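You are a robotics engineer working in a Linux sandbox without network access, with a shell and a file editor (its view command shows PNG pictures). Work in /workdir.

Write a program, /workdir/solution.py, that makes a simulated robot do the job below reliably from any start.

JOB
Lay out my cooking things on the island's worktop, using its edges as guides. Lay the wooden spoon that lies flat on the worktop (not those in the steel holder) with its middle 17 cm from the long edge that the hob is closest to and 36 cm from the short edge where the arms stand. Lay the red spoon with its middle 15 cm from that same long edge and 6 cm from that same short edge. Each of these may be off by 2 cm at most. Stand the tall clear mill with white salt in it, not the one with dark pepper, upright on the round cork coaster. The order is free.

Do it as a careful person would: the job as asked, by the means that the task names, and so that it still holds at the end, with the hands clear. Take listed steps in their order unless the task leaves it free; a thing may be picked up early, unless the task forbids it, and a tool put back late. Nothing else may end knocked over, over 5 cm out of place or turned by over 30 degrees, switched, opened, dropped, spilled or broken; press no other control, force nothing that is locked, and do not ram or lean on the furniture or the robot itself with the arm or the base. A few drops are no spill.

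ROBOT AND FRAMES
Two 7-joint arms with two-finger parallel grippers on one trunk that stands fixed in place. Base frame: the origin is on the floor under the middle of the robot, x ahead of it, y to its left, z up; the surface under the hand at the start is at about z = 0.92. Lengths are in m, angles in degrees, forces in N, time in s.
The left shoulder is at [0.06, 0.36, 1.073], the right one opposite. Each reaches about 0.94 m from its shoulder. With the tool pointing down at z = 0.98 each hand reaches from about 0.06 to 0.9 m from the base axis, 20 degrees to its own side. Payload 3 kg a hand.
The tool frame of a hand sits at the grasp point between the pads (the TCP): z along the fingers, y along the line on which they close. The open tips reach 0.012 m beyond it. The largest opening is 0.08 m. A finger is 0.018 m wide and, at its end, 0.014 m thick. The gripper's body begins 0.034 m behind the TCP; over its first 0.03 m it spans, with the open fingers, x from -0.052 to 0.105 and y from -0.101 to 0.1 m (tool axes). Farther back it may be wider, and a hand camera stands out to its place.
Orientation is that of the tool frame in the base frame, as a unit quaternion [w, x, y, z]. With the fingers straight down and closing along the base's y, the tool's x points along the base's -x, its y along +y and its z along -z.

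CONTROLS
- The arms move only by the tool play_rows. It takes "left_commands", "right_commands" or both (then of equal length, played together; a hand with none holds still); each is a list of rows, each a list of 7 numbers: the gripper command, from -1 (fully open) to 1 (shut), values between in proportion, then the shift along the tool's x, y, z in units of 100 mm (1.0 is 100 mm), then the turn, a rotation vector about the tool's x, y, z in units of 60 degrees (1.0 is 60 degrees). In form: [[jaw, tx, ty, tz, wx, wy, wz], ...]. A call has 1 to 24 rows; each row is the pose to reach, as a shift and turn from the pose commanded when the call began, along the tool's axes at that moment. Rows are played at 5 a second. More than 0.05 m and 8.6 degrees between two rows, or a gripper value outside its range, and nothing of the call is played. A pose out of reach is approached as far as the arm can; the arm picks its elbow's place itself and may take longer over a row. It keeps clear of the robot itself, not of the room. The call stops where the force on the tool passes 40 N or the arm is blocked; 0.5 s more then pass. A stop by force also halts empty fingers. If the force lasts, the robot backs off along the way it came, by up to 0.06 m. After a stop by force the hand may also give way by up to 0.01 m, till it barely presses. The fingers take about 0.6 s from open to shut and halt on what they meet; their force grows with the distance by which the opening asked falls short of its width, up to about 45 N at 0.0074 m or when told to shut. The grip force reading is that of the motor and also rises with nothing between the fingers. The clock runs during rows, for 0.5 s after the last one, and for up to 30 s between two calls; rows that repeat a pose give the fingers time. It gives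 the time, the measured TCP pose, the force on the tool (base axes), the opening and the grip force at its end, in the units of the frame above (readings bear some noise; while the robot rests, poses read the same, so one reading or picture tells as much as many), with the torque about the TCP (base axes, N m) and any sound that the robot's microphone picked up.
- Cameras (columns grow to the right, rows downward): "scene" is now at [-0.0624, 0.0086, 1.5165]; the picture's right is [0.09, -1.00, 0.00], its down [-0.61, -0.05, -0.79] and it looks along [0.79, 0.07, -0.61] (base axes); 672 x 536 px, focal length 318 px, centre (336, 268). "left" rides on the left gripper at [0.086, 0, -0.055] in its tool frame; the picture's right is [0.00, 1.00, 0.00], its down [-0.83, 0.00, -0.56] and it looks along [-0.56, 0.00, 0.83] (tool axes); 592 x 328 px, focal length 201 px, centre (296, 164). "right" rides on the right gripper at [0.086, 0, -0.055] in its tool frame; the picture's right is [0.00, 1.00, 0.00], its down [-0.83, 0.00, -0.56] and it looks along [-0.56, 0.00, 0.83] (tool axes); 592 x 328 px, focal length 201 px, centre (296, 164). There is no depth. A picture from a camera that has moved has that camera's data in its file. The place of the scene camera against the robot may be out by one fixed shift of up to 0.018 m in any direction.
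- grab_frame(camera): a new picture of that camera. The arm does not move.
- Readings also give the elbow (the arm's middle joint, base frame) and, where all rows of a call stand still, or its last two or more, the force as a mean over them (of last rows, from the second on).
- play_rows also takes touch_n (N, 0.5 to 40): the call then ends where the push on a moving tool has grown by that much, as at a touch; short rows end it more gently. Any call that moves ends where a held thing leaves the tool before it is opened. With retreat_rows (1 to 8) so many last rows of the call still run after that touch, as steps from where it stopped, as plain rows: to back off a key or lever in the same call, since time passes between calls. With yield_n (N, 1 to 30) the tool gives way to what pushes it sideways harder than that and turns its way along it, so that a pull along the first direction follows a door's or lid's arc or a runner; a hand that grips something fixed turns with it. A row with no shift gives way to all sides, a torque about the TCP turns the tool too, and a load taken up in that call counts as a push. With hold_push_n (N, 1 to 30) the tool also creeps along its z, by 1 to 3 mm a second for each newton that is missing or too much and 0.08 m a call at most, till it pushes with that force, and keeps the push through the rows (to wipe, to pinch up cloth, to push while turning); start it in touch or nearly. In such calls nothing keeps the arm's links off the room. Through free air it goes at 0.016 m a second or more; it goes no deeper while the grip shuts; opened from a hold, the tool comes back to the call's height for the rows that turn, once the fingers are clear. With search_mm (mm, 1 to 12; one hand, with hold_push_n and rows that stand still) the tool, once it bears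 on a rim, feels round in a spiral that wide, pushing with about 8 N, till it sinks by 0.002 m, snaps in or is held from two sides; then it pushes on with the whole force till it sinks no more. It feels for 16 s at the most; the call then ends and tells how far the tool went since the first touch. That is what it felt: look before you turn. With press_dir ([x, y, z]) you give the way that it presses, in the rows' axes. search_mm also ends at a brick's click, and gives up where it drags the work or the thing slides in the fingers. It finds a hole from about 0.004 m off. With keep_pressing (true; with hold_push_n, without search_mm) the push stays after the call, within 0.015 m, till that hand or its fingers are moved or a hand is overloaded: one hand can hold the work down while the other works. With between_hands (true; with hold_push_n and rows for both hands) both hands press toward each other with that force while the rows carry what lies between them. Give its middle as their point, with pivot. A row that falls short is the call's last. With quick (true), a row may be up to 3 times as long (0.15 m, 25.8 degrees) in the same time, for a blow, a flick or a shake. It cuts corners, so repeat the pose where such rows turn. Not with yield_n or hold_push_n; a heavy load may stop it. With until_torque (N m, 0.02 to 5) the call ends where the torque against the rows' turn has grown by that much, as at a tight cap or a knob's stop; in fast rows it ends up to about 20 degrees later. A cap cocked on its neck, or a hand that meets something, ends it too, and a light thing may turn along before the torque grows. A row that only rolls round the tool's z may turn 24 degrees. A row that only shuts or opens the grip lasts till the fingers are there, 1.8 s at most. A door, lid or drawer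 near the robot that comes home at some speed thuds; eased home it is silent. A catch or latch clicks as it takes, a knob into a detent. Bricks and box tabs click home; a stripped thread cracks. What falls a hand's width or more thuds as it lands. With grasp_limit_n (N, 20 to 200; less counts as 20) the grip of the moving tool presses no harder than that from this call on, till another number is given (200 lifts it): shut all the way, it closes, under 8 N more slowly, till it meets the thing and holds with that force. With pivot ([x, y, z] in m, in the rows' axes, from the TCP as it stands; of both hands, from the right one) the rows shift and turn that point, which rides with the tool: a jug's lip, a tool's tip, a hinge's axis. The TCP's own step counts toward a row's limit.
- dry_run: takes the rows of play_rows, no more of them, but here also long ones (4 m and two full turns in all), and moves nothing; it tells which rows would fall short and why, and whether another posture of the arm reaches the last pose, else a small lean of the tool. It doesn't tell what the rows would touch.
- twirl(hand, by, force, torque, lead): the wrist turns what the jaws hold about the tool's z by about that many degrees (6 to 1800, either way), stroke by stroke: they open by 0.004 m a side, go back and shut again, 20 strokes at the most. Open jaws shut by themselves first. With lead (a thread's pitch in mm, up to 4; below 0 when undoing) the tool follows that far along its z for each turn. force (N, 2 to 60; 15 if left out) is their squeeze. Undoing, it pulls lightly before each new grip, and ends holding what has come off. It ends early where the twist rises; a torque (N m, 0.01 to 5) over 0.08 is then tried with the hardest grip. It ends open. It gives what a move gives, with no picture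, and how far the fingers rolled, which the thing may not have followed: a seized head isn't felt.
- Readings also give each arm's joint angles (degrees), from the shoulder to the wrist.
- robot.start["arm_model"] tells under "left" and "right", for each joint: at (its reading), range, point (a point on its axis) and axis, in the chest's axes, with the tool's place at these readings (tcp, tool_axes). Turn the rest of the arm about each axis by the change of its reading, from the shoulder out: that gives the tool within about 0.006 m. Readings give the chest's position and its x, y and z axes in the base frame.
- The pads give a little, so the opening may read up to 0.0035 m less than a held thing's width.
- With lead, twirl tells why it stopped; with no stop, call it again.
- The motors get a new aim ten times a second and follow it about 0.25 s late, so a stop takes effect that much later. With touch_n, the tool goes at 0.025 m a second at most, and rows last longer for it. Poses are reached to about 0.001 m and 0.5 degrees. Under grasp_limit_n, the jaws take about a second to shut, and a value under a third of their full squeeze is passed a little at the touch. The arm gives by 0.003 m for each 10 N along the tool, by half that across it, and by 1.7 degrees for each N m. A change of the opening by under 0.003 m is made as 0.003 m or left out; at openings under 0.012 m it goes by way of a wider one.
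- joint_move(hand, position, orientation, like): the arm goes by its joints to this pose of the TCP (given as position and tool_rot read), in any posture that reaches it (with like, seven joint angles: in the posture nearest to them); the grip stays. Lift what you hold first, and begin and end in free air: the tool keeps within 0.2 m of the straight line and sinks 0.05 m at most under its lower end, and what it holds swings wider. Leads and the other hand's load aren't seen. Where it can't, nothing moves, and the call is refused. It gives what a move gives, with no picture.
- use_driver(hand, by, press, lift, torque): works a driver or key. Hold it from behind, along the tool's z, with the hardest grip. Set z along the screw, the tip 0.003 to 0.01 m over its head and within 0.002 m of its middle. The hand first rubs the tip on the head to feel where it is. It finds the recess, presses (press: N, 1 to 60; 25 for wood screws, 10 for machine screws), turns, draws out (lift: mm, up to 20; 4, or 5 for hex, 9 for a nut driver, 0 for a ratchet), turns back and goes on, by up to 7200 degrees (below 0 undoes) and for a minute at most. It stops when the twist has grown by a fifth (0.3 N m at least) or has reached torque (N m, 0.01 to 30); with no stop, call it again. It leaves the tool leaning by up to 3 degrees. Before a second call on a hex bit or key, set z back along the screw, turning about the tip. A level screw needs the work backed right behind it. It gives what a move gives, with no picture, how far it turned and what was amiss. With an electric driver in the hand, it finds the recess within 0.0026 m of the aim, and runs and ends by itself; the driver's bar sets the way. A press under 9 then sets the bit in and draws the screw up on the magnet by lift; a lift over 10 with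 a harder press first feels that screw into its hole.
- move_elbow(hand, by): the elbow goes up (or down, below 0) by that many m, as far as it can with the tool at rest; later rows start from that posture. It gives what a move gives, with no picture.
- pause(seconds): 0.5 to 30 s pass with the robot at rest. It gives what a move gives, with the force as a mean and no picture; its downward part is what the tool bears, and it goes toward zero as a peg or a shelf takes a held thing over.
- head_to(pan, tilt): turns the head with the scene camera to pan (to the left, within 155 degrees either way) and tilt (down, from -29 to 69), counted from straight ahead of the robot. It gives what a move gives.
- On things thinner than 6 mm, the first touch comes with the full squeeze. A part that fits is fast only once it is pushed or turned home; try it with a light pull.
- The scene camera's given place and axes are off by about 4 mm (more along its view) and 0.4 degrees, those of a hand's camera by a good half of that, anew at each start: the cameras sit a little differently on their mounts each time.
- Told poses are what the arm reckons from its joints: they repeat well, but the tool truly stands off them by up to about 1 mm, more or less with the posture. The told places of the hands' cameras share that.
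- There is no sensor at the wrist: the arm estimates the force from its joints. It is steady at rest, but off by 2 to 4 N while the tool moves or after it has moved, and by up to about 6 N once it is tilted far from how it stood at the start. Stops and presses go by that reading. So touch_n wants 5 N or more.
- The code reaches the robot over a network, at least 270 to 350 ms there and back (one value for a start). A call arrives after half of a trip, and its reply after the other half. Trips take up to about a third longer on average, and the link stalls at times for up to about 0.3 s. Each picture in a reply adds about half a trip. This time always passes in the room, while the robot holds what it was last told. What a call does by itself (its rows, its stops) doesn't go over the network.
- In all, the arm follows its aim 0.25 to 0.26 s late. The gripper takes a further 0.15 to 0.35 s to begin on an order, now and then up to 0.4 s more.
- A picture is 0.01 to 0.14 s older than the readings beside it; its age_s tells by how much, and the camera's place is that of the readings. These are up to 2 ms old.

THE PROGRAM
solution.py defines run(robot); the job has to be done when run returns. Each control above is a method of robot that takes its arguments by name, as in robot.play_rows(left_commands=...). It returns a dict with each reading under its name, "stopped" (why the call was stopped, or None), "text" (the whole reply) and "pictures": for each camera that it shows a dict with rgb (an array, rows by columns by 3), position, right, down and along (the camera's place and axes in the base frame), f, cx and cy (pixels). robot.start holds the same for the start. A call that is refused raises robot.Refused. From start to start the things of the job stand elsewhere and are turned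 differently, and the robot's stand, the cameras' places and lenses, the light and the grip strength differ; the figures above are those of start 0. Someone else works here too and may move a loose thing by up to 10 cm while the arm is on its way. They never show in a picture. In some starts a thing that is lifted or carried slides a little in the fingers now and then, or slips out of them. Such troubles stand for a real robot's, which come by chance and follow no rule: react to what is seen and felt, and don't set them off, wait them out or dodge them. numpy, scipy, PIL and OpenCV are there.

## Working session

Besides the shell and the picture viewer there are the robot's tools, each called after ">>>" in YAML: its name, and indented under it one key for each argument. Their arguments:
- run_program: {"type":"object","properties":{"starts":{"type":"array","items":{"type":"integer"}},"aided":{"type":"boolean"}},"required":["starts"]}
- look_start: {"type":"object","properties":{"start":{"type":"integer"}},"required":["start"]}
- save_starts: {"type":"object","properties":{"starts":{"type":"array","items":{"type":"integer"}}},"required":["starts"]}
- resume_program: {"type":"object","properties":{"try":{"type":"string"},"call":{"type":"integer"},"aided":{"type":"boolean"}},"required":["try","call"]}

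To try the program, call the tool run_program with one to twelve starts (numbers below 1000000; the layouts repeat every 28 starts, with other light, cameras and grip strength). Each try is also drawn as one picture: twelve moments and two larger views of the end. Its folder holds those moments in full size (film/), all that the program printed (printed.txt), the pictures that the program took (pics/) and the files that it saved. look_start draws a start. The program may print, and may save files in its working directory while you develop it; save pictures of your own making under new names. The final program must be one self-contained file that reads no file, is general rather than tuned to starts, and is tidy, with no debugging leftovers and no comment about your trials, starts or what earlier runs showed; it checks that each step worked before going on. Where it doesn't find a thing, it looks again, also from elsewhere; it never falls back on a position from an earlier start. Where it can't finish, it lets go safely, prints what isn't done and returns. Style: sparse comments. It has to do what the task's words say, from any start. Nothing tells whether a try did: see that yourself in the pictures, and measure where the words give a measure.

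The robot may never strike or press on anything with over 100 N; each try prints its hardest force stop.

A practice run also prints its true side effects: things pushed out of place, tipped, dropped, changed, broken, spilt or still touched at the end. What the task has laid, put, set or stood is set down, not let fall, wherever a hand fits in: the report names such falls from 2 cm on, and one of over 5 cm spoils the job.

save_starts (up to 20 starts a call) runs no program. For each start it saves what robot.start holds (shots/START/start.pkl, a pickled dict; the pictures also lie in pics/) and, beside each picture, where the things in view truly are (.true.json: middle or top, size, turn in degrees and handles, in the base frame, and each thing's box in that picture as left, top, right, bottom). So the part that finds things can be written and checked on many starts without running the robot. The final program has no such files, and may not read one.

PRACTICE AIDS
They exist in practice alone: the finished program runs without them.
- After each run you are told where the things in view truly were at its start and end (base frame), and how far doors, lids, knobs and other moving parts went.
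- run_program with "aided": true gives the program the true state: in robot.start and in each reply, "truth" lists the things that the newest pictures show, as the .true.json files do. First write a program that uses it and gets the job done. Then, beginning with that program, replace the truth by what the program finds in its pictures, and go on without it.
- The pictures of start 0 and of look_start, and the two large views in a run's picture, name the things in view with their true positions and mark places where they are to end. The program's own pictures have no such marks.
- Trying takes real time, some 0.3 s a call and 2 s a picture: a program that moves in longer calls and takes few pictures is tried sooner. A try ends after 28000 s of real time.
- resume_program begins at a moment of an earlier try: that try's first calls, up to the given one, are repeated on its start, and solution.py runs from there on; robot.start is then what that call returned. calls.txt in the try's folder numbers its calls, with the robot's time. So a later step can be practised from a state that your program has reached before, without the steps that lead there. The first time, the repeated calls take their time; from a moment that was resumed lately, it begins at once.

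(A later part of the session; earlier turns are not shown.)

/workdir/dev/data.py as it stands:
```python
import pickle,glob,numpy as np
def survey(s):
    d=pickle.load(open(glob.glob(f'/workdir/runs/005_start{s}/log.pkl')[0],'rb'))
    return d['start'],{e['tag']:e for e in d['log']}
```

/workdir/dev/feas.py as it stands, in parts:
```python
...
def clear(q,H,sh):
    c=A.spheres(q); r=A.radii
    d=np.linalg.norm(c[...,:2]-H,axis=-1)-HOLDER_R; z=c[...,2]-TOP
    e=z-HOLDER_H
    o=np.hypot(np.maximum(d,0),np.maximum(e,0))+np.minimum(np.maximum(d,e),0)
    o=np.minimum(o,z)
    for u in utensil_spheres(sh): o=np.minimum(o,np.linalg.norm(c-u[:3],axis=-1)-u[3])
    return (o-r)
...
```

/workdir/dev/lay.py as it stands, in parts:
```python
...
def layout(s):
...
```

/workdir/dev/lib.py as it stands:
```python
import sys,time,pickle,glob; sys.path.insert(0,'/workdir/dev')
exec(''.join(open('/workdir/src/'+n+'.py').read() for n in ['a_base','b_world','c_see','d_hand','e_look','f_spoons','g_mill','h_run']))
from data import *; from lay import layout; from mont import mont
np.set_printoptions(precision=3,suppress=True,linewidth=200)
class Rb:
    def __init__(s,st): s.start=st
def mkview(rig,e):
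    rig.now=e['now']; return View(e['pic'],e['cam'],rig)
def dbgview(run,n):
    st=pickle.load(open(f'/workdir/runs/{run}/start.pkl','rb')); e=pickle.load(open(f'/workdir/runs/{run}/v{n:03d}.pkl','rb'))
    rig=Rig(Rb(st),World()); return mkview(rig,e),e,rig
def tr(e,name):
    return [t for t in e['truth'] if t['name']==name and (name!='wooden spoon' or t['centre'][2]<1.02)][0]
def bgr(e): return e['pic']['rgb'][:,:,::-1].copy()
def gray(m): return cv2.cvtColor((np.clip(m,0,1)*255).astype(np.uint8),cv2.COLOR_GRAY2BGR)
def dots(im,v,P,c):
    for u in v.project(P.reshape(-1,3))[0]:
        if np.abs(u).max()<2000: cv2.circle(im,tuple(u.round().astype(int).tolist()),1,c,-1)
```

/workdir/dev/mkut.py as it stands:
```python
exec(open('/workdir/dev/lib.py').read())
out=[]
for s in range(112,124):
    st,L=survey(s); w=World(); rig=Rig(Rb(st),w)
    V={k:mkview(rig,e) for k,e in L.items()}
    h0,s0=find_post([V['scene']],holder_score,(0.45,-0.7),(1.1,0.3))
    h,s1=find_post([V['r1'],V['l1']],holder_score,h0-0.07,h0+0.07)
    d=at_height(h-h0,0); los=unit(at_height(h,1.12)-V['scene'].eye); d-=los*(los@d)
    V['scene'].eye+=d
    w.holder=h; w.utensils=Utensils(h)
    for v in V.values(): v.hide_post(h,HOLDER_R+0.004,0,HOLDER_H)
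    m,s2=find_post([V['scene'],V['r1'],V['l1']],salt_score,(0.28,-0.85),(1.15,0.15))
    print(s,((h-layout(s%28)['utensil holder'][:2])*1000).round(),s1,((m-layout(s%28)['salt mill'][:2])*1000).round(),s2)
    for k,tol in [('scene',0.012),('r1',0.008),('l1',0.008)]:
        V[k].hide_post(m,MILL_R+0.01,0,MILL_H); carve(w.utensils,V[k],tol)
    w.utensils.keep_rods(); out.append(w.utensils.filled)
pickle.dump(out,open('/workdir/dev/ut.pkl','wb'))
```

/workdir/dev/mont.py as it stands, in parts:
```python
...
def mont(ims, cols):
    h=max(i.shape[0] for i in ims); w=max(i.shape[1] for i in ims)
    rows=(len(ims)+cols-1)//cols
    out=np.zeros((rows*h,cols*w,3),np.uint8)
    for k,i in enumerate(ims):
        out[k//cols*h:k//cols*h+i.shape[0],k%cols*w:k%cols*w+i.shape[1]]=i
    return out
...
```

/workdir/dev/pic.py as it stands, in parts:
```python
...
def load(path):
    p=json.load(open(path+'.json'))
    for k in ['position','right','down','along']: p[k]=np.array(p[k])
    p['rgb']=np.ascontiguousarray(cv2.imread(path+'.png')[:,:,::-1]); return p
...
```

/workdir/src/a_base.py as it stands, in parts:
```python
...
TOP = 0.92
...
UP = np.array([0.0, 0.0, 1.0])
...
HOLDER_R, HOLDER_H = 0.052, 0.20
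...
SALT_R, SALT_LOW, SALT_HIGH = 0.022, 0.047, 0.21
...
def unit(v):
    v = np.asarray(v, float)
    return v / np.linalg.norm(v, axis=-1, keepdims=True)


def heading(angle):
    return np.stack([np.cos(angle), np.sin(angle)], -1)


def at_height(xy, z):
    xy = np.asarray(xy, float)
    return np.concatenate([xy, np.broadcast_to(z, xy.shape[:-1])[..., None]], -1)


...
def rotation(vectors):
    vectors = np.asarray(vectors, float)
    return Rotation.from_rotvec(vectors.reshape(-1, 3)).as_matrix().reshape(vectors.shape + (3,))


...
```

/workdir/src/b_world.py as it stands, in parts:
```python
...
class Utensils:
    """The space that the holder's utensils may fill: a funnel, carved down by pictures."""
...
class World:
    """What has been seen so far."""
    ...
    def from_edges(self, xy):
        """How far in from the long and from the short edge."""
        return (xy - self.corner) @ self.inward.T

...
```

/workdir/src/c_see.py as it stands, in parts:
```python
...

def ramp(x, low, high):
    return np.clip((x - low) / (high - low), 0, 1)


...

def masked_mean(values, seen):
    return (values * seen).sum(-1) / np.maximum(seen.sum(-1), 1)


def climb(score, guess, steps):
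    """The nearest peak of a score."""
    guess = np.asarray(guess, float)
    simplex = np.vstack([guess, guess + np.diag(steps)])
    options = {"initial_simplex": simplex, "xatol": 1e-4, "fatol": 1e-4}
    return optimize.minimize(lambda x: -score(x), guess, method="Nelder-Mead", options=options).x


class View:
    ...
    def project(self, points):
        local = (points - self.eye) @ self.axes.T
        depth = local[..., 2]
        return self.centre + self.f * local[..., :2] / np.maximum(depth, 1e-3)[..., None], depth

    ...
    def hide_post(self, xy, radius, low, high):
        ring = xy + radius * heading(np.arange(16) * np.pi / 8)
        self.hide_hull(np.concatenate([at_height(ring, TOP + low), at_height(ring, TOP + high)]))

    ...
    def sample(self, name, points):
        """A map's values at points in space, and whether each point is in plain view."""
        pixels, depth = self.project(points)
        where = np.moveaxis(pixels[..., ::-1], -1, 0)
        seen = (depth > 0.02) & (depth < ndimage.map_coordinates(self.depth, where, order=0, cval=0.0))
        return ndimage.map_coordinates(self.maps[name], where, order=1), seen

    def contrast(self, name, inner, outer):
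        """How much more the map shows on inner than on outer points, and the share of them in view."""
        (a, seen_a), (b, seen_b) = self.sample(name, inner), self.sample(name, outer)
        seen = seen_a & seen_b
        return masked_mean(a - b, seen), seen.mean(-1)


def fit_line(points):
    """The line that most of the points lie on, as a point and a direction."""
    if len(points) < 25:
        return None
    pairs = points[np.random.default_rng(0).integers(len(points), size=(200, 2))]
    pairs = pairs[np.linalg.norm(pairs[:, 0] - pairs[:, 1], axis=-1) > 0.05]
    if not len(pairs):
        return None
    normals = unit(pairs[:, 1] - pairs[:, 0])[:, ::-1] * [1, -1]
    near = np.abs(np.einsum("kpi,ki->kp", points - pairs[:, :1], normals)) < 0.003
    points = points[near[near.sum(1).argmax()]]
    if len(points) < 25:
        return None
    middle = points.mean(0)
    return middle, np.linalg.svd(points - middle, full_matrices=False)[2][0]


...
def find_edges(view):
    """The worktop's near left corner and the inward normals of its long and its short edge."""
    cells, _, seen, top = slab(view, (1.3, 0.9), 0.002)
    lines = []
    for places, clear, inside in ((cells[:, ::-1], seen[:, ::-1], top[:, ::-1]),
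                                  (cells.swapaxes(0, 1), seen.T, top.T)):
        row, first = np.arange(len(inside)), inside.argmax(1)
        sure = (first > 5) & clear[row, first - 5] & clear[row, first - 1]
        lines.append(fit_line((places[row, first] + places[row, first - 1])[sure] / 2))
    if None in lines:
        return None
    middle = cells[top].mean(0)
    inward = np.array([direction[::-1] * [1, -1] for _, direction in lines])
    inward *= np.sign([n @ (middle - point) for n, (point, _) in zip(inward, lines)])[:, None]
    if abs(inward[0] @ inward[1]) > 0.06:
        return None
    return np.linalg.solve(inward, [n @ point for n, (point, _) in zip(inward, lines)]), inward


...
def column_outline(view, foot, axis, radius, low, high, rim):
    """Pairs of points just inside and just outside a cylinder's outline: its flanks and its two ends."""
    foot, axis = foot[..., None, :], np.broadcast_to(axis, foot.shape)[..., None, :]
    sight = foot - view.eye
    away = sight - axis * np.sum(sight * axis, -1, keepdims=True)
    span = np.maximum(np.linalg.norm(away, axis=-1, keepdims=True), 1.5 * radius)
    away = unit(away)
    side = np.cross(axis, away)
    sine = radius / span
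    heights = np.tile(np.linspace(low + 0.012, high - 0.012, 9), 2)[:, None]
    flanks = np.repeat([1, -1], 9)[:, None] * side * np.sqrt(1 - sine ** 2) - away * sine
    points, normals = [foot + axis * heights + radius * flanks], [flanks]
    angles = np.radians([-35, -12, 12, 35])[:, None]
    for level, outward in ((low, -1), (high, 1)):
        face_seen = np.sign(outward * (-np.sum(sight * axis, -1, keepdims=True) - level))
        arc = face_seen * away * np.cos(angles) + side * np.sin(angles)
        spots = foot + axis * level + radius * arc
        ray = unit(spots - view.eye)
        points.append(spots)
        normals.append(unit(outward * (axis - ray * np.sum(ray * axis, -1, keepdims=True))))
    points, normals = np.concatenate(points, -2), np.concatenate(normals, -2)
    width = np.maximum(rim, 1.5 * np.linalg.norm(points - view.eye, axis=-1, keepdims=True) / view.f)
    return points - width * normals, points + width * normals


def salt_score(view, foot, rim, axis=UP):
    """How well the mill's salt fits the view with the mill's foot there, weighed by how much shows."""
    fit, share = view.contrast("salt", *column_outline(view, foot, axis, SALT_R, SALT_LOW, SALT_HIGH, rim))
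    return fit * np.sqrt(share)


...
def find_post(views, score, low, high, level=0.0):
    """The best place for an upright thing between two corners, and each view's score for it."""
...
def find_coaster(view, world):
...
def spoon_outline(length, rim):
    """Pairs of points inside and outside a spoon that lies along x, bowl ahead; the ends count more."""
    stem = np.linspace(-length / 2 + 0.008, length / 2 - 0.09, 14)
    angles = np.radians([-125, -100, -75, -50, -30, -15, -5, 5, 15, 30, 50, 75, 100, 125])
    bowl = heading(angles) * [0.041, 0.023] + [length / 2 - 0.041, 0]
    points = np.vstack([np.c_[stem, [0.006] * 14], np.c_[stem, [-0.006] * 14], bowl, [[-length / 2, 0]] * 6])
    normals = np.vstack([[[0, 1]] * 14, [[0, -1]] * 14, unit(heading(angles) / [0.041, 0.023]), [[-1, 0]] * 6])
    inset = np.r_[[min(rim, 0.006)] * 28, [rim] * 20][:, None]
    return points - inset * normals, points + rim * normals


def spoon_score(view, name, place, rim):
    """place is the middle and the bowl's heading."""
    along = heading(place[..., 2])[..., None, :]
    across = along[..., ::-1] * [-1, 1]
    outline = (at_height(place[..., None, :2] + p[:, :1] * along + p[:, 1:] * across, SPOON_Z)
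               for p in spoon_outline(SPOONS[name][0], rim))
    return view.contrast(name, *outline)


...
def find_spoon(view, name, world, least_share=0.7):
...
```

```bash
cd /workdir; cat > dev/lg.sh <<'E'
#!/bin/bash
# lg.sh run from to
sed -E "s/\('wooden s'/(W/; s/\('silicone'/(R/; s/\('salt mil'/(M/; s/\('cork coa'/(C/; s/play_rows/pr/; s/joint_move/jm/; s/ [0-9.]+s$//; s/([0-9]\.[0-9]{4})[0-9]+/\1/g" /workdir/runs/$1/dbg.txt | awk -v a=$2 -v b=$3 '/^[0-9]/{n=$1} n>=a && n<=b' | cut -c1-${4:-190}
E
chmod +x dev/lg.sh; dev/lg.sh 007_start148 9 11; dev/lg.sh 007_start148 46 66; echo; dev/lg.sh 007_start147 14 50 | grep -v 'pr left'
```

```text
9 jm left t 21.9 [0.6085, 0.1367, 1.1757] w 0.08 F [-0.7, 0.3, -1.6] q [32, -6, -5, 116, -22, 51, 15] 
10 jm left t 25.8 [0.4538, -0.0221, 1.2778] w 0.08 F [0.3, -0.8, -2.2] q [53, -25, -7, 136, -144, 31, -36] 
11 pic left [(W, [0.59, -0.011, 0.927], 6), (R, [0.369, -0.044, 0.927], 6), (M, [0.935, -0.29, 1.085], 0), (C, [0.498, -0.278, 0.923], 0)]
  find_post [] -> [[0.768, -0.2455], [0.7986, 0.7878, 0.8065]]
  find_hob [] -> [[0.81, -0.175], [1.78, 0.28]]
  find_post [] -> [[0.9356, -0.2875], [0.4232, 0.9389, 0.7476, 0.1095]]
46 pic left [(W, [0.711, 0.231, 0.927], 11), (R, [0.406, 0.251, 0.927], 6), (M, [0.935, -0.29, 1.085], 0), (C, [0.498, -0.278, 0.923], 0)]
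  find_edges [] -> [[0.3478, 0.403], [[0.0002, -1.0], [1.0, -0.0044]]]
  find_coaster [] -> [0.4986, -0.274]
  find_spoon ['wooden'] -> [0.7123, 0.2339, 1.5607]
  find_spoon ['red'] -> [0.4071, 0.2552, 1.557]
  miss ['wooden'] -> 0.0054
  miss ['red'] -> 0.0023
47 jm left t 95.4 [0.5241, 0.0076, 1.1802] w 0.0796 F [0.1, -4.0, 0.7] q [31, -2, -12, 126, 94, 76, 56] 
48 pic left [(W, [0.711, 0.231, 0.927], 11), (R, [0.406, 0.251, 0.927], 6), (M, [0.935, -0.29, 1.085], 0), (C, [0.498, -0.278, 0.923], 0)]
  find_coaster [] -> [0.5, -0.28]
  best_ways [] -> ['arr(12, 8)', 'arr(12,)']
  plan [] -> [1.22, 1.0211, 0.0, [-0.7667, 0.7108, 0.6953, 1.2716, 1.2523, 1.1191, 1.283]]
49 jm right t 99.6 [0.8459, -0.433, 1.2202] w 0.08 F [0.4, 1.9, 3.0] q [-43, 40, 39, 73, 72, 64, 73] 
50 pic right [(W, [0.711, 0.231, 0.927], 11), (R, [0.406, 0.251, 0.927], 6), (M, [0.935, -0.29, 1.085], 0), (C, [0.498, -0.278, 0.923], 0)]
  find_post [] -> [[0.9327, -0.2921], [0.9753]]
  find_post [] -> [[0.935, -0.2888], [0.4719, 0.943, 0.748, 0.9636, 0.9636]]
  mill_in_place [] -> True
51 pr right t 102.2 [0.883, -0.3754, 1.2199] w 0.08 F [0.4, 0.6, 2.7] q [-35, 45, 38, 65, 71, 59, 76] 
52 pic right [(W, [0.711, 0.231, 0.927], 11), (R, [0.406, 0.251, 0.927], 6), (M, [0.935, -0.29, 1.085], 0), (C, [0.498, -0.278, 0.923], 0)]
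  find_post [] -> [[0.9346, -0.2886], [0.5698]]
  find_post [] -> [[0.9353, -0.2881], [0.9409, 0.7517, 0.9573, 0.5714, 0.5714]]
  mill_in_place [] -> True
53 pr right t 104.6 [0.9082, -0.3318, 1.2196] w 0.08 F [0.7, -0.2, 3.9] q [-28, 50, 38, 57, 68, 56, 79] 
54 pic right [(W, [0.711, 0.231, 0.927], 11), (R, [0.406, 0.251, 0.927], 6), (M, [0.935, -0.29, 1.085], 0), (C, [0.498, -0.278, 0.923], 0)]
  find_post [] -> [[0.9487, -0.2731], [0.3711]]
  mill_in_place [] -> False
55 pr right t 107.5 [0.8662, -0.3992, 1.22] w 0.08 F [0.9, 1.1, 3.8] q [-39, 43, 38, 69, 72, 61, 75] 
56 pic scene [(W, [0.711, 0.231, 0.927], 11), (R, [0.406, 0.251, 0.927], 6), (M, [0.935, -0.29, 1.085], 0), (C, [0.498, -0.278, 0.923], 0)]
57 jm right t 110.0 [0.6667, -0.6138, 1.2766] w 0.08 F [0.7, 0.1, 3.0] q [-67, 25, 32, 86, 78, 95, 73] 
58 pic right [(W, [0.711, 0.231, 0.927], 11), (R, [0.406, 0.251, 0.927], 6), (M, [0.935, -0.29, 1.085], 0), (C, [0.498, -0.278, 0.923], 0)]
  find_post [] -> [[0.9326, -0.2899], [0.5312, 0.894]]
  best_ways [] -> ['arr(12, 8)', 'arr(12,)']
  plan [] -> [1.22, 1.0352, 0.0, [-0.7378, 0.7072, 0.64, 1.2523, 1.2733, 1.1611, 1.2871]]
59 jm right t 113.8 [0.8456, -0.4363, 1.2195] w 0.08 F [0.4, 0.5, 4.1] q [-40, 40, 34, 71, 75, 68, 74] 
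60 pic right [(W, [0.711, 0.231, 0.927], 11), (R, [0.406, 0.251, 0.927], 6), (M, [0.935, -0.29, 1.085], 0), (C, [0.498, -0.278, 0.923], 0)]
  find_post [] -> [[0.9331, -0.2914], [0.9848]]
  find_post [] -> [[0.933, -0.2912], [0.5194, 0.8955, 0.9825, 0.9825]]
  mill_in_place [] -> True
61 pr right t 116.3 [0.8809, -0.3789, 1.2201] w 0.08 F [-0.5, -0.2, 3.5] q [-33, 44, 34, 65, 73, 62, 76] 
62 pic right [(W, [0.711, 0.231, 0.927], 11), (R, [0.406, 0.251, 0.927], 6), (M, [0.935, -0.29, 1.085], 0), (C, [0.498, -0.278, 0.923], 0)]
  find_post [] -> [[0.9384, -0.283], [0.5474]]
  find_post [] -> [[0.9331, -0.2908], [0.5232, 0.8971, 0.979, 0.6301, 0.6301]]
  mill_in_place [] -> True
63 pr right t 118.7 [0.9072, -0.3354, 1.2204] w 0.08 F [-1.3, 1.0, 3.5] q [-26, 49, 33, 56, 71, 58, 79] 
64 pic right [(W, [0.711, 0.231, 0.927], 11), (R, [0.406, 0.251, 0.927], 6), (M, [0.935, -0.29, 1.085], 0), (C, [0.498, -0.278, 0.923], 0)]
  find_post [] -> [[0.9547, -0.2627], [0.3138]]
  mill_in_place [] -> False
65 pr right t 121.7 [0.8667, -0.4027, 1.2197] w 0.08 F [0.0, 1.6, 3.6] q [-38, 43, 37, 68, 72, 63, 75] 
66 pic scene [(W, [0.711, 0.231, 0.927], 11), (R, [0.406, 0.251, 0.927], 6), (M, [0.935, -0.29, 1.085], 0), (C, [0.498, -0.278, 0.923], 0)]

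14 pic left [(W, [0.511, 0.034, 0.927], 6), (R, [0.647, 0.132, 0.927], 6), (M, [0.998, -0.313, 1.085], 0), (C, [0.375, -0.195, 0.923], 0)]
  find_edges [] -> [[0.2899, 0.5084], [[0.0017, -1.0], [1.0, 0.0044]]]
  find_coaster [] -> [0.3746, -0.1971]
  find_spoon ['wooden'] -> [0.5117, 0.0336, 1.5749]
  find_spoon ['red'] -> [0.6486, 0.1338, 1.5705]
  miss ['wooden'] -> 0.3355
  miss ['red'] -> 0.3733
  next_move [] -> ['red', [0.3506, 0.3585, 1.5752]]
  plan ['red'] -> [[-0.2338, 0.2349, 0.6137, 1.9726, -0.2545, 0.843, -1.057], [0.4996, 0.2462, 1.5728], [0.02, -0.1571, -0.0, 1.0, 0.0024]]
15 jm left t 33.8 [0.6473, 0.1534, 1.0268] w 0.0801 F [0.8, -0.6, -1.6] q [-12, 13, 34, 113, -14, 48, -61] 
16 pic left [(W, [0.511, 0.034, 0.927], 6), (R, [0.647, 0.132, 0.927], 6), (M, [0.998, -0.313, 1.085], 0), (C, [0.375, -0.195, 0.923], 0)]
  find_spoon ['red', 0.45] -> [0.6474, 0.1292, 1.5718]
  sight ['red'] -> 0.0014
18 pic left [(W, [0.511, 0.034, 0.927], 6), (R, [0.647, 0.132, 0.927], 6), (M, [0.998, -0.313, 1.085], 0), (C, [0.375, -0.195, 0.923], 0)]
  find_spoon ['red', 0.45] -> [0.6484, 0.1283, 1.5689]
  sight ['red'] -> 0.0013
30 jm left t 59.1 [0.3509, 0.2081, 1.3085] w 0.0801 F [-0.4, -0.4, -1.7] q [22, -56, 8, 139, -8, 69, -151] 
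31 pic left [(W, [0.511, 0.034, 0.927], 6), (R, [0.352, 0.357, 0.927], 11), (M, [0.998, -0.313, 1.085], 0), (C, [0.375, -0.195, 0.923], 0)]
  find_edges [] -> [[0.2912, 0.5055], [[0.0044, -1.0], [1.0, 0.0034]]]
  find_coaster [] -> [0.3754, -0.197]
  find_spoon ['wooden'] -> [0.5125, 0.0322, 1.5732]
  find_spoon ['red'] -> [0.3489, 0.3608, 1.5826]
  miss ['wooden'] -> 0.3352
  miss ['red'] -> 0.0057
  next_move [] -> ['wooden', [0.6518, 0.3371, 1.5742]]
  plan ['wooden'] -> [[0.5466, 0.0503, 0.0513, 2.1356, -0.0032, 0.9558, -0.9686], [0.5821, 0.1847, 1.5737], [0.02, -0.0, -0.0, 1.0, 0.0058]]
32 jm left t 63.4 [0.5126, 0.052, 1.023] w 0.0801 F [-1.2, 0.2, -0.1] q [29, 3, 6, 122, 0, 55, -56] 
33 pic left [(W, [0.511, 0.034, 0.927], 6), (R, [0.352, 0.357, 0.927], 11), (M, [0.998, -0.313, 1.085], 0), (C, [0.375, -0.195, 0.923], 0)]
  find_spoon ['wooden', 0.45] -> [0.5128, 0.0206, 1.5725]
  sight ['wooden'] -> 0.0004
35 pic left [(W, [0.511, 0.034, 0.927], 6), (R, [0.352, 0.357, 0.927], 11), (M, [0.998, -0.313, 1.085], 0), (C, [0.375, -0.195, 0.923], 0)]
  find_spoon ['wooden', 0.45] -> [0.5138, 0.1168, 1.5585]
  sight ['wooden'] -> 0.086
  plan ['wooden'] -> [[0.5549, -0.0673, -0.097, 2.2789, -0.0082, 0.9297, -1.12], [0.5828, 0.2269, 1.5664], [0.02, -0.0, -0.0, 1.0, 0.0058]]
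37 jm left t 68.9 [0.5137, 0.1373, 1.0229] w 0.032 F [1.3, -1.3, -0.6] q [24, -4, 2, 131, 0, 53, -64] 
38 pic left [(W, [0.511, 0.034, 0.927], 6), (R, [0.352, 0.357, 0.927], 11), (M, [0.998, -0.313, 1.085], 0), (C, [0.375, -0.195, 0.923], 0)]
  find_spoon ['wooden', 0.45] -> [0.5138, 0.034, 1.5762]
  sight ['wooden'] -> 0.0846
  plan ['wooden'] -> [[0.5035, 0.0506, 0.0909, 2.1354, -0.0057, 0.9558, -0.9678], [0.5828, 0.1855, 1.5752], [0.02, -0.0, -0.0, 1.0, 0.0058]]
39 jm left t 71.7 [0.5135, 0.0552, 1.0234] w 0.032 F [-2.2, -0.2, -1.1] q [28, 3, 6, 123, 0, 54, -56] 
40 pic left [(W, [0.511, 0.034, 0.927], 6), (R, [0.352, 0.357, 0.927], 11), (M, [0.998, -0.313, 1.085], 0), (C, [0.375, -0.195, 0.923], 0)]
  find_spoon ['wooden', 0.45] -> [0.5131, 0.0227, 1.5709]
  sight ['wooden'] -> 0.0013
42 pic left [(W, [0.511, 0.034, 0.927], 6), (R, [0.352, 0.357, 0.927], 11), (M, [0.998, -0.313, 1.085], 0), (C, [0.375, -0.195, 0.923], 0)]
  find_spoon ['wooden', 0.45] -> [0.5139, 0.1139, 1.56]
  sight ['wooden'] -> 0.081
48 jm left t 85.4 [0.3521, 0.2058, 1.3084] w 0.0798 F [-0.6, -1.5, -3.0] q [44, -55, -4, 137, -24, 74, -137] 
49 pic left [(W, [0.511, 0.034, 0.927], 6), (R, [0.352, 0.357, 0.927], 11), (M, [0.998, -0.313, 1.085], 0), (C, [0.375, -0.195, 0.923], 0)]
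  find_edges [] -> [[0.2915, 0.5042], [[0.0071, -1.0], [1.0, 0.0032]]]
  find_coaster [] -> [0.3756, -0.1979]
  find_spoon ['wooden'] -> [0.5126, 0.0324, 1.5757]
  find_spoon ['red'] -> [0.3488, 0.3611, 1.5848]
  miss ['wooden'] -> 0.3348
  miss ['red'] -> 0.0072
  next_move [] -> ['wooden', [0.6521, 0.3368, 1.574]]
  plan ['wooden'] -> [[0.8661, 0.0519, -0.2718, 2.1358, 0.017, 0.9558, -0.981], [0.5823, 0.1846, 1.5748], [0.02, -0.0, -0.0, 1.0, 0.0058]]
50 jm left t 89.5 [0.5131, 0.052, 1.023] w 0.0798 F [-1.3, 1.7, 1.4] q [45, 3, -11, 122, 1, 55, -56] 
```

```bash
cd /workdir; cat > dev/show.py <<'E'
exec(open('/workdir/dev/lib.py').read())
ims=[]
for n in (52,54):
    v,e,rig=dbgview('007_start148',n); im=bgr(e); c=tr(e,'salt mill')['centre']
    a,b=column_outline(v,np.array([c[0],c[1],TOP]),UP,SALT_R,SALT_LOW,SALT_HIGH,0.003); dots(im,v,a,(0,255,0)); dots(im,v,b,(255,0,0))
    ims+=[im,gray(v.maps['salt'])]
for n in (35,14):
    v,e,rig=dbgview('007_start147',n); im=bgr(e)
    ims+=[im,gray(v.maps['wooden' if n==35 else 'worktop'])]
cv2.imwrite('view/a.png',mont(ims,2))
E
python3 dev/show.py
```

```text
(no output)
```

View /workdir/view/a.png

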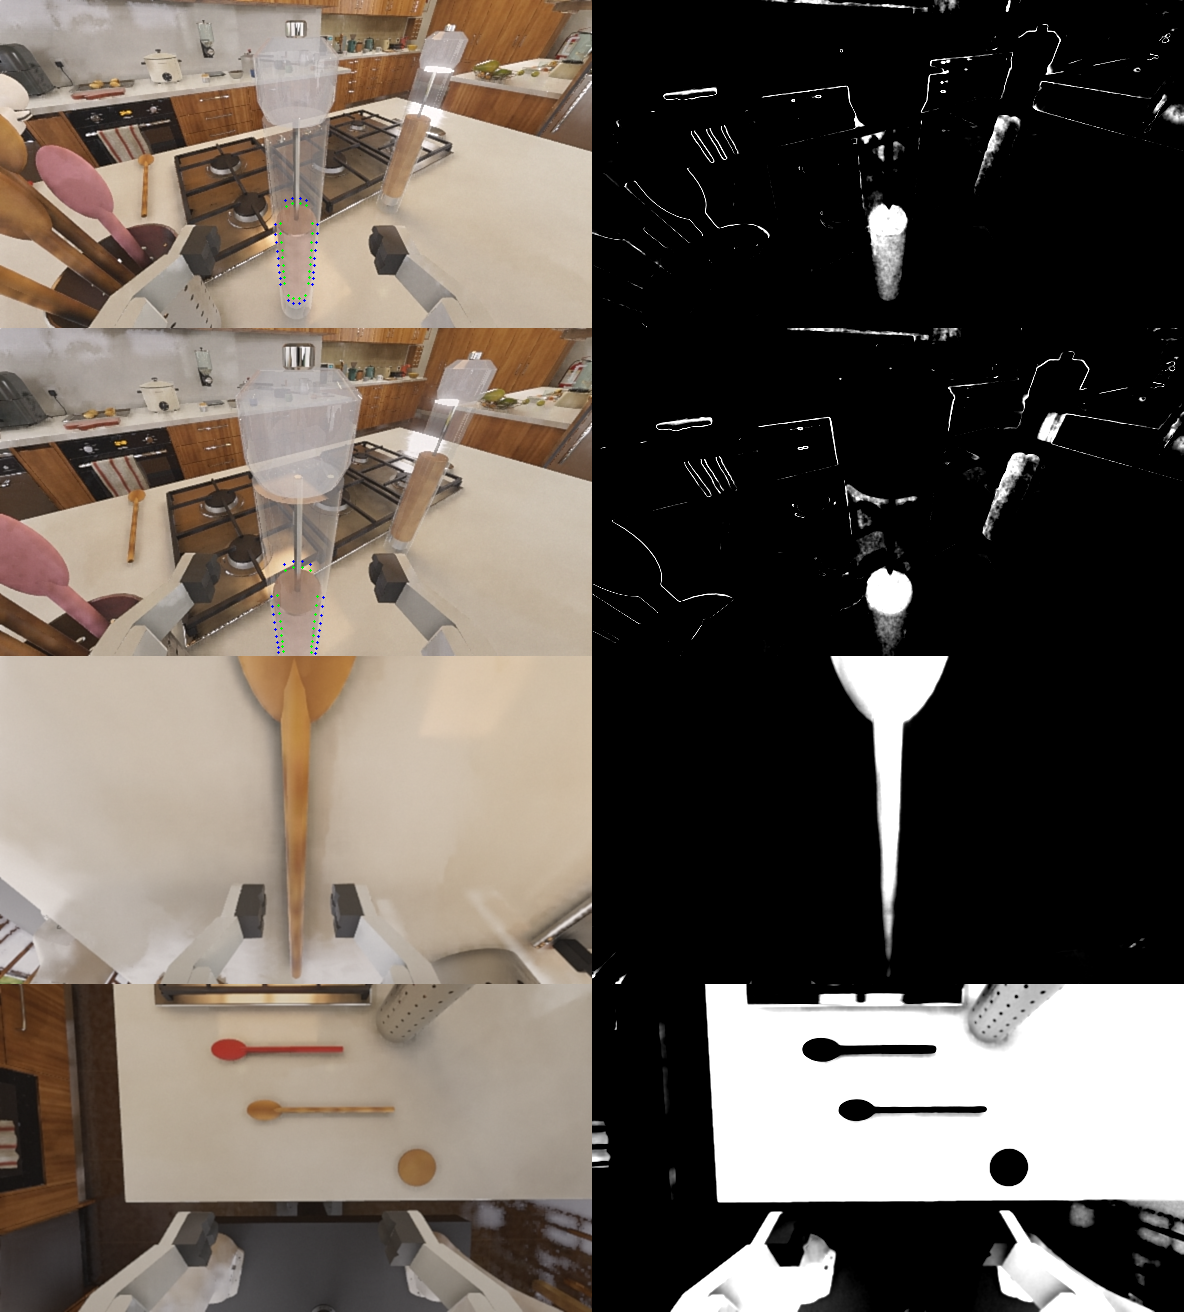

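```bash
cd /workdir; python3 - <<'E'
s=open('src/c_see.py').read()
s=s.replace('''def masked_mean(values, seen):
    return (values * seen).sum(-1) / np.maximum(seen.sum(-1), 1)


''','')
old=s[s.index("        seen = seen_a & seen_b\n"):s.index("def fit_line")]
s=s.replace(old,'''        seen = seen_a & seen_b
        weight = seen / np.sum((inner - self.eye) ** 2, -1)
        return ((a - b) * weight).sum(-1) / np.maximum(weight.sum(-1), 1e-6), seen.mean(-1)


''')
s=s.replace('''    angles = np.radians([-35, -12, 12, 35])[:, None]
    for level, outward in ((low, -1), (high, 1)):
''','''    for level, outward, angles in ((low, -1, np.linspace(-0.6, 0.6, 4)), (high, 1, np.linspace(-1.2, 1.2, 8))):
        angles = angles[:, None]
''')
s=s.replace('''        normals.append(unit(outward * (axis - ray * np.sum(ray * axis, -1, keepdims=True))))
''','''        normal = unit(np.cross(ray, np.cross(axis, arc)))
        normals.append(normal * np.sign(np.sum(normal * (outward * axis + arc), -1, keepdims=True)))
''')
old=s[s.index("    stem = np.linspace"):s.index("def spoon_score")]
s=s.replace(old,'''    stem = np.linspace(-length / 2 + 0.008, length / 2 - 0.088, 18)
    angles = np.radians(np.outer([1, -1], [5, 15, 30, 50, 75, 100, 120, 135, 150]).ravel())
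    bowl = heading(angles) * [0.041, 0.023] + [length / 2 - 0.041, 0]
    points = np.vstack([np.c_[stem, [0.006] * 18], np.c_[stem, [-0.006] * 18], bowl, [[-length / 2, 0]] * 6])
    normals = np.vstack([[[0, 1]] * 18, [[0, -1]] * 18, unit(heading(angles) / [0.041, 0.023]), [[-1, 0]] * 6])
    inset = np.r_[[min(rim, 0.006)] * 36, [rim] * 24][:, None]
    return points - inset * normals, points + rim * normals


''')
open('src/c_see.py','w').write(s)
E
cat > dev/ev.py <<'E'
exec(open('/workdir/dev/lib.py').read())
import os,re
mm=lambda v: None if v is None else (np.asarray(v)*1000).round().astype(int).tolist()
def views(pats):
    for pat in pats:
      for d in sorted(glob.glob('/workdir/runs/'+pat)):
        run=os.path.basename(d); T=layout(int(run.split('start')[1])%28); rows=[]
        for f in sorted(glob.glob(d+'/v*.pkl')):
            e=pickle.load(open(f,'rb')); rows.append((int(f[-7:-4]),e))
        yield run,T,rows
def world(T):
    w=World(); sh=T['shift']; w.holder=T['utensil holder'][:2]; w.utensils=Utensils(w.holder); w.hob=(sh+[0.745,-0.175],sh+[1.7,0.3]); w.coaster=T['cork coaster'][:2]
    w.corner=sh+[0.3,0.4]; w.inward=np.array([[0,-1.],[1,0]]); return w
if __name__=='__main__':
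  mode=sys.argv[1]
  for run,T,rows in views(sys.argv[2:]):
    w=world(T); out=[]
    for n,e in rows:
        p=np.array(e['now'][e['cam']+'_position']) if e['cam']!='scene' else None
        if mode=='mill' and e['cam']=='right':
            try: c=np.array(tr(e,'salt mill')['centre'])
            except IndexError: continue
            d=np.linalg.norm(c[:2]-p[:2])
            if d>0.19 or c[0]<0.62 or len(out)>5: continue
            v,_,_=dbgview(run,n); v.hide_post(w.holder,HOLDER_R+.004,0,HOLDER_H)
            m,sc=find_post([v],salt_score,c[:2]-0.13,c[:2]+0.13); u=unit(c[:2]-p[:2]); er=m-c[:2]
            out.append('%d:%s %.2f'%(d*100+.5,mm([er@u,er@[-u[1],u[0]]]),sc[0]))
        if mode=='hover' and e['cam']=='left' and p[2]<1.05 and len(out)<7:
            name=min((('wooden','wooden spoon'),('red','silicone spoon')),key=lambda a:np.linalg.norm(tr(e,a[1])['centre'][:2]-p[:2]) if any(t['name']==a[1] and t['centre'][2]<1 for t in e['truth']) else 9)
            v,_,_=dbgview(run,n); pl=find_spoon(v,name[0],w,0.45); c=tr(e,name[1])['centre']
            out.append('%s%d:%s'%(name[0][0],(p[2]-.933)*100,None if pl is None else mm(pl[:2]-c[:2])))
        if mode=='top' and e['cam']=='left' and p[2]>1.3 and len(out)<2:
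            v,_,_=dbgview(run,n); ed=find_edges(v); w.corner,w.inward=ed; o=[]
            for a,b in (('wooden','wooden spoon'),('red','silicone spoon')):
                pl=find_spoon(v,a,w); c=np.array(tr(e,b)['centre'][:2])-T['shift']
                o.append(None if pl is None else mm(w.from_edges(pl[:2])-[0.4-c[1],c[0]-0.3]))
            out.append('%s %s'%(mm(ed[0]-T['shift']-[0.3,0.4]),o))
    print(run[-3:],' | '.join(out))
E
export OMP_NUM_THREADS=1 OPENBLAS_NUM_THREADS=1; (python3 dev/ev.py mill '00[67]*'; python3 dev/ev.py top '00[67]*')> /tmp/a.txt 2>&1 & (python3 dev/ev.py hover '00[67]*'; python3 dev/mkut.py) > /tmp/b.txt 2>&1; wait; cat /tmp/a.txt /tmp/b.txt
```

```text
112 17:[4, 4] 1.00 | 10:[3, 4] 0.97 | 17:[4, 3] 1.00 | 10:[3, 4] 0.87 | 5:[2, 4] 0.76 | 17:[6, 4] 0.99
145 17:[5, 1] 0.88 | 10:[4, -1] 0.66 | 5:[-1, -2] 0.52
147 17:[2, -2] 0.95 | 10:[0, -2] 0.95 | 5:[1, -3] 0.82
148 17:[-3, 1] 0.97 | 10:[-3, 1] 0.67 | 5:[-4, 0] 0.53 | 17:[-4, 1] 0.99 | 10:[-2, 1] 0.74 | 5:[-5, 0] 0.52
149 17:[1, 2] 0.83 | 10:[0, 2] 0.78 | 5:[-2, 2] 0.48
151 17:[5, 1] 0.71 | 10:[-2, 0] 0.82 | 5:[4, 1] 0.88
152 17:[5, 0] 0.94 | 10:[3, 2] 0.60 | 5:[1, 3] 0.68
159 17:[0, -2] 0.87 | 10:[-2, -1] 0.75 | 5:[-3, -1] 0.62
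163 17:[1, 1] 0.87 | 10:[-3, 2] 0.97 | 5:[-1, 0] 0.89
112 [-3, 1] [[1, 6], [2, 6]] | [-4, 1] [[2, 7], [2, 6]]
145 [-7, -1] [[0, 5], [-1, 2]] | [-6, -1] [[-2, 1], [0, 2]]
147 [-10, 8] [[9, 9], [7, 10]] | [-9, 6] [[7, 9], [2, 5]]
148 [-1, 3] [[1, 6], [1, 5]] | [-4, 3] [[0, 6], [1, 6]]
149 [-4, -1] [[1, 6], [1, 6]] | [-5, -1] [[1, 5], [2, 6]]
151 [-5, -1] [[1, 5], [1, 4]] | [-5, 0] [[2, 4], [2, 5]]
152 [-6, 1] [[-1, 5], [-1, 2]] | [-6, 1] [[-1, 4], [-1, 2]]
159 [-2, 8] [[2, 5], [4, 6]] | [-2, 7] [[2, 7], [4, 5]]
163 [-3, -1] [[-4, 2], [-2, 3]] | [-2, -1] [[0, -1], [-3, 2]]
112 w9:[2, -4] | w3:[2, 1] | r9:[0, -6] | r3:[1, -5] | r8:[0, -6] | r3:[1, -6] | r9:[0, -6]
145 w8:[1, 3] | w3:[2, 1] | r8:[0, 2] | r3:[1, 2]
147 r9:[1, -2] | r3:[1, -1] | w8:[2, 3] | w3:[2, 3] | w8:[3, 1] | w9:[2, 3] | w3:[2, 3]
148 w8:[-1, -3] | w3:[-1, 2] | r9:[-2, -3] | r3:[-1, -2]
149 w9:[3, -2] | w3:[3, 2] | r8:[2, -3] | r3:[3, -3]
151 w8:[3, -3] | w3:[3, 1] | r9:[2, -5] | r3:[2, 1] | w8:[3, -4] | w3:[3, 0]
152 w9:[1, -7] | w3:[1, -3] | r9:[-1, -7] | r3:[0, -7] | w9:[1, -7] | w3:[1, -1]
159 w9:[-2, 1] | w3:[-2, 2] | r8:[-3, -3] | r3:[-3, 2]
163 w9:[0, 0] | w3:[0, -2] | r8:[-1, 1] | r3:[-1, 1]
112 [0. 1.] [0.804 0.792] [-1.  4.] [0.897 0.981 0.704]
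113 [-0. -1.] [0.803 0.811] [-2.  2.] [0.443 0.968 0.73 ]
114 [ 2. -1.] [0.801 0.734] [1. 2.] [0.808 0.889 0.66 ]
115 [-3. -5.] [0.84  0.869] [-3. -1.] [0.384 0.935 0.845]
116 [-1. -3.] [0.822 0.766] [-0. -2.] [0.714 0.902 0.926]
117 [ 1. -2.] [0.757 0.782] [ 2. -1.] [0.483 0.698 0.841]
118 [  1. -11.] [0.827 0.729] [-1. -5.] [0.68  0.914 0.541]
119 [ 1. -4.] [0.771 0.825] [ 1. -0.] [0.667 0.812 0.663]
120 [3. 3.] [0.874 0.614] [2. 4.] [0.392 0.708 0.743]
121 [ 0. -5.] [0.802 0.807] [-0.  2.] [0.343 0.95  0.748]
122 [-1. -4.] [0.404 0.825] [ 1. -4.] [ 0.822  0.853 -0.005]
123 [ 1. -3.] [0.84  0.865] [ 1. -1.] [0.334 0.823 0.807]
```

```bash
cd /workdir; python3 - <<'E'
s=open('src/c_see.py').read()
old=s[s.index("    for places, clear, inside in"):s.index("    if None in lines:")]
new='''    for places, clear, inside in ((cells[:, ::-1], seen[:, ::-1], top[:, ::-1]),
                                  (cells.swapaxes(0, 1), seen.T, top.T)):
        row, first = np.arange(len(inside)), inside.argmax(1)
        sure = (first > 6) & clear[row, first - 6] & clear[row, first - 1]
        rough, across = places[row, first][sure], 6 * (places[0, 1] - places[0, 0])
        light, _ = view.sample("light", at_height(rough[:, None] + np.linspace(-1, 1, 25)[:, None] * across, TOP))
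        power = np.exp(GAMMA * light)
        share = (power.mean(1) - power[:, 0]) / np.maximum(power[:, -1] - power[:, 0], 0.1)
        lines.append(fit_line(rough + (1 - 2 * share[:, None]) * across))
'''
s=s.replace(old,new)
s=s.replace("def ramp(","GAMMA = 2.2\n\n\ndef ramp(",1)
open('src/c_see.py','w').write(s)
E
export OMP_NUM_THREADS=1 OPENBLAS_NUM_THREADS=1; python3 dev/ev.py top '00[67]*'; sed -i 's/^GAMMA = 2.2/GAMMA = 1.0/' src/c_see.py; python3 dev/ev.py top '00[67]*';  sed -i 's/^GAMMA = 1.0/GAMMA = 2.2/' src/c_see.py
cat > dev/show.py <<'E'
exec(open('/workdir/dev/lib.py').read())
ims=[]
for run in ('007_start147','007_start149','007_start159'):
    v,e,rig=dbgview(run,14); im=bgr(e); sh=layout(int(run[-3:])%28)['shift']
    c=v.project(at_height(sh+[0.3,0.4],TOP))[0]; x,y=int(c[0])-20,int(c[1])-50
    im=cv2.resize(im[y:y+70,x:x+90],None,fx=6,fy=6,interpolation=cv2.INTER_NEAREST)
    for P in ([[0.3+t,0.4] for t in np.arange(0,.1,.01)]+[[0.3,0.4-t] for t in np.arange(0,.15,.01)]):
        u=(v.project(at_height(sh+P,TOP))[0]-[x,y]+0.5)*6; cv2.circle(im,(int(u[0]),int(u[1])),2,(0,0,255),-1)
    ims.append(im)
cv2.imwrite('view/a.png',mont(ims,3))
E
python3 dev/show.py
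```

```text
112 [-3, 1] [[0, 6], [2, 5]] | [-3, 0] [[1, 6], [2, 5]]
145 [-6, -2] [[-1, 4], [-1, 1]] | [-5, -3] [[-3, 0], [-1, 1]]
147 [-9, 7] [[8, 8], [6, 9]] | [-8, 5] [[6, 8], [1, 5]]
148 [-3, 3] [[1, 6], [0, 5]] | [-3, 2] [[0, 5], [0, 5]]
149 [-4, -2] [[0, 4], [0, 4]] | [-4, -3] [[-1, 4], [1, 5]]
151 [-5, -1] [[1, 5], [1, 4]] | [-5, -1] [[2, 4], [1, 4]]
152 [-6, 0] [[-2, 5], [-1, 2]] | [-6, 0] [[-1, 4], [-1, 1]]
159 [-3, 8] [[2, 5], [4, 6]] | [-1, 6] [[1, 7], [3, 6]]
163 [-2, -2] [[-4, 1], [-3, 2]] | [-1, -2] [[0, -2], [-4, 2]]
112 [-4, 1] [[1, 6], [3, 6]] | [-4, 1] [[2, 7], [2, 6]]
145 [-7, -1] [[0, 5], [0, 2]] | [-6, -2] [[-2, 1], [0, 2]]
147 [-10, 8] [[9, 8], [7, 10]] | [-9, 5] [[7, 8], [2, 5]]
148 [-4, 3] [[1, 6], [1, 5]] | [-3, 3] [[0, 6], [1, 6]]
149 [-5, -1] [[1, 5], [1, 5]] | [-4, -2] [[0, 5], [2, 6]]
151 [-5, 0] [[2, 5], [1, 4]] | [-6, 0] [[2, 4], [1, 5]]
152 [-7, 0] [[-1, 5], [-1, 2]] | [-7, 0] [[-1, 4], [0, 2]]
159 [-4, 8] [[2, 6], [5, 6]] | [-2, 7] [[2, 7], [4, 6]]
163 [-3, -1] [[-3, 1], [-2, 2]] | [-2, -2] [[0, -1], [-3, 2]]
```

View /workdir/view/a.png

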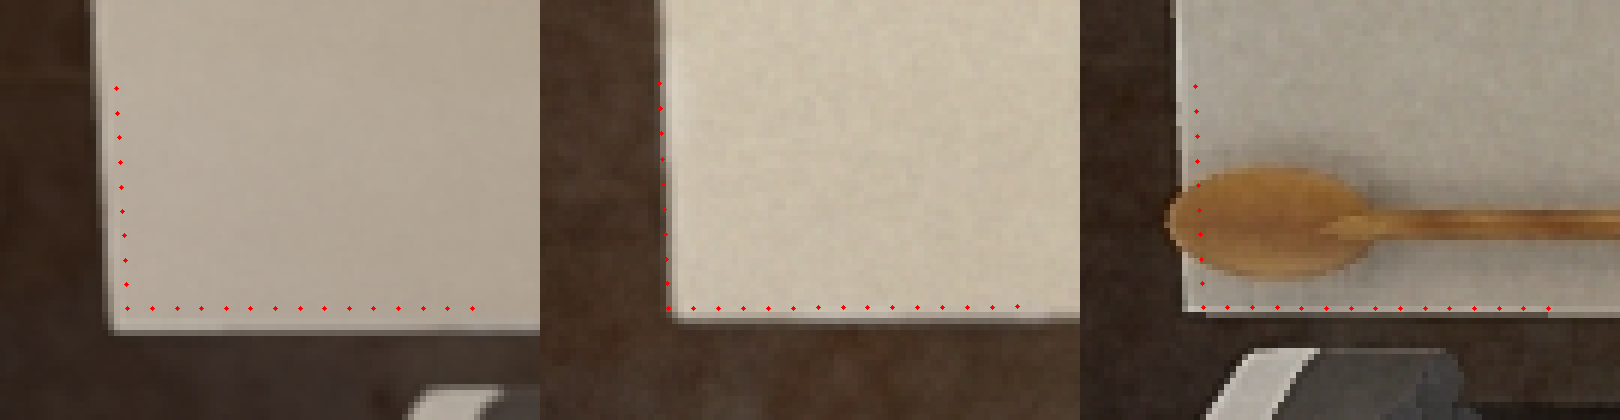

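```bash
cd /workdir; python3 - <<'E'
s=open('src/c_see.py').read()
old=s[s.index("        sure = (first > 6)"):s.index("    if None in lines:")]
new='''        sure = (first > 5) & clear[row, first - 5] & clear[row, first - 1]
        lines.append(fit_line((places[row, first] + places[row, first - 1])[sure] / 2))
'''
s=s.replace(old,new).replace("GAMMA = 2.2\n\n\n","")
open('src/c_see.py','w').write(s)
E
grep -h -B1 in_hand runs/00[67]*/dbg.txt | grep -o "in_hand.*\|salt mil[^)]*)" | paste - - 
cat > dev/ev2.py <<'E'
exec(open('/workdir/dev/ev.py').read().split("if __name__")[0])
for run,T,rows in views(sys.argv[1:]):
    txt=open(f'/workdir/runs/{run}/dbg.txt').read()
    for m in re.finditer(r'^(\d+) pic scene.*\n(?:  find.*\n)*  in_hand',txt,re.M):
        n=int(m.group(1)); w=world(T)
        (vl,e,rig),(vs,_,_)=dbgview(run,n-1),dbgview(run,n)
        for v in (vl,vs): v.hide_post(w.holder,HOLDER_R+.004,0,HOLDER_H)
        c=np.array(tr(e,'salt mill')['centre']); position,rot=rig.right.pose; gh=position[2]-c[2]+0.165
        cl,cs=find_coaster(vl,w),find_coaster(vs,w); o=[]
        if cs is not None:
            d=at_height(cl-cs,0); los=unit(at_height(cl,TOP)-vs.eye); vs.eye+=d-los*(los@d)
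        for pen in (1000,100,0):
            def place(x):
                axis = rotation(x[..., :1] * rot[:, 1]) @ rot[:, 0]
                return position + x[..., 2:3] * rot[:, 2] + x[..., 3:] * rot[:, 1] - (gh + x[..., 1:2]) * axis, axis
            def score(x, rim):
                foot, axis = place(x)
                return sum(salt_score(view, foot, rim, axis) for view in (vl,vs)) - (x[..., 2:] ** 2).sum(-1) * pen
            fit=np.zeros(4)
            for rim in (0.01,0.006, 0.003): fit = climb(lambda x: score(x, rim), fit, [0.02, 0.004, 0.003, 0.003])
            f,a=place(fit); o.append('%.1f %s'%(np.degrees(fit[0]),mm(f-c+[0,0,0.165]-at_height(cl-T['cork coaster'][:2],0))))
        print(run[-3:],mm(cl-T['cork coaster'][:2]),cs is not None and mm(cs-cl),o,[round(float(salt_score(v,f,0.006,a)),2) for v in (vl,vs)])
E
python3 dev/ev2.py '00[67]*'
```

```text
salt mil', [0.473, -0.336, 1.103], 0)	in_hand [] -> [[0.4736, -0.3411, 0.9385], [-0.0073, 0.0356, 0.9993]] 0.3s
salt mil', [0.551, -0.327, 1.086], 4)	in_hand [] -> [[0.5474, -0.3253, 0.9222], [-0.0019, 0.0309, 0.9995]] 0.2s
salt mil', [0.453, -0.257, 1.086], 18)	in_hand [] -> [[0.4903, -0.2964, 0.928], [-0.219, 0.2345, 0.9471]] 0.2s
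salt mil', [0.59, -0.319, 1.104], 0)	in_hand [] -> [[0.5892, -0.323, 0.9392], [-0.0005, 0.0057, 1.0]] 0.2s
salt mil', [0.521, -0.313, 1.085], 0)	in_hand [] -> [[0.5209, -0.3145, 0.9195], [-0.0017, 0.0233, 0.9997]] 0.3s
salt mil', [0.476, -0.374, 1.102], 0)	in_hand [] -> [[0.4747, -0.3757, 0.9344], [0.0017, 0.0051, 1.0]] 0.3s
salt mil', [0.479, -0.333, 1.103], 1)	in_hand [] -> [[0.4836, -0.3422, 0.9346], [-0.0171, 0.0362, 0.9992]] 0.2s
salt mil', [0.425, -0.134, 1.086], 17)	in_hand [] -> [[0.4483, -0.1794, 0.9299], [-0.1401, 0.2732, 0.9517]] 0.3s
112 [1, 2] [-4, 7] ['-1.6 [0, -3, 1]', '-1.1 [0, -3, 2]', '-1.2 [0, -3, 2]'] [0.83, 0.72]
145 [0, 1] [-5, 9] ['-1.4 [0, -5, -1]', '-0.4 [2, -3, -1]', '0.0 [3, -2, -1]'] [0.8, 0.87]
147 [0, 7] [-4, -5] ['-19.6 [37, -40, 8]', '-21.1 [39, -41, 10]', '-20.9 [39, -41, 10]'] [0.78, 0.75]
149 [-3, 1] [-8, 4] ['-0.5 [-1, -2, 0]', '-1.7 [-1, -4, 1]', '-1.9 [-1, -5, 0]'] [0.83, 0.91]
151 [-1, 3] [-3, 5] ['-0.2 [-1, 0, -3]', '0.4 [-1, 2, -3]', '0.5 [-1, 2, -3]'] [0.79, 0.82]
152 [3, 2] [-18, 9] ['-0.2 [0, -2, -2]', '-0.2 [0, -2, -2]', '-0.2 [0, -2, -2]'] [0.95, 0.93]
159 [5, -1] [-14, 2] ['-2.2 [1, -5, 2]', '-4.5 [4, -9, 4]', '-5.1 [4, -11, 4]'] [0.76, 0.91]
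163 [4, -3] [-14, 7] ['-17.5 [23, -45, 7]', '-16.6 [22, -43, 6]', '-16.5 [22, -43, 6]'] [0.86, 0.82]
```

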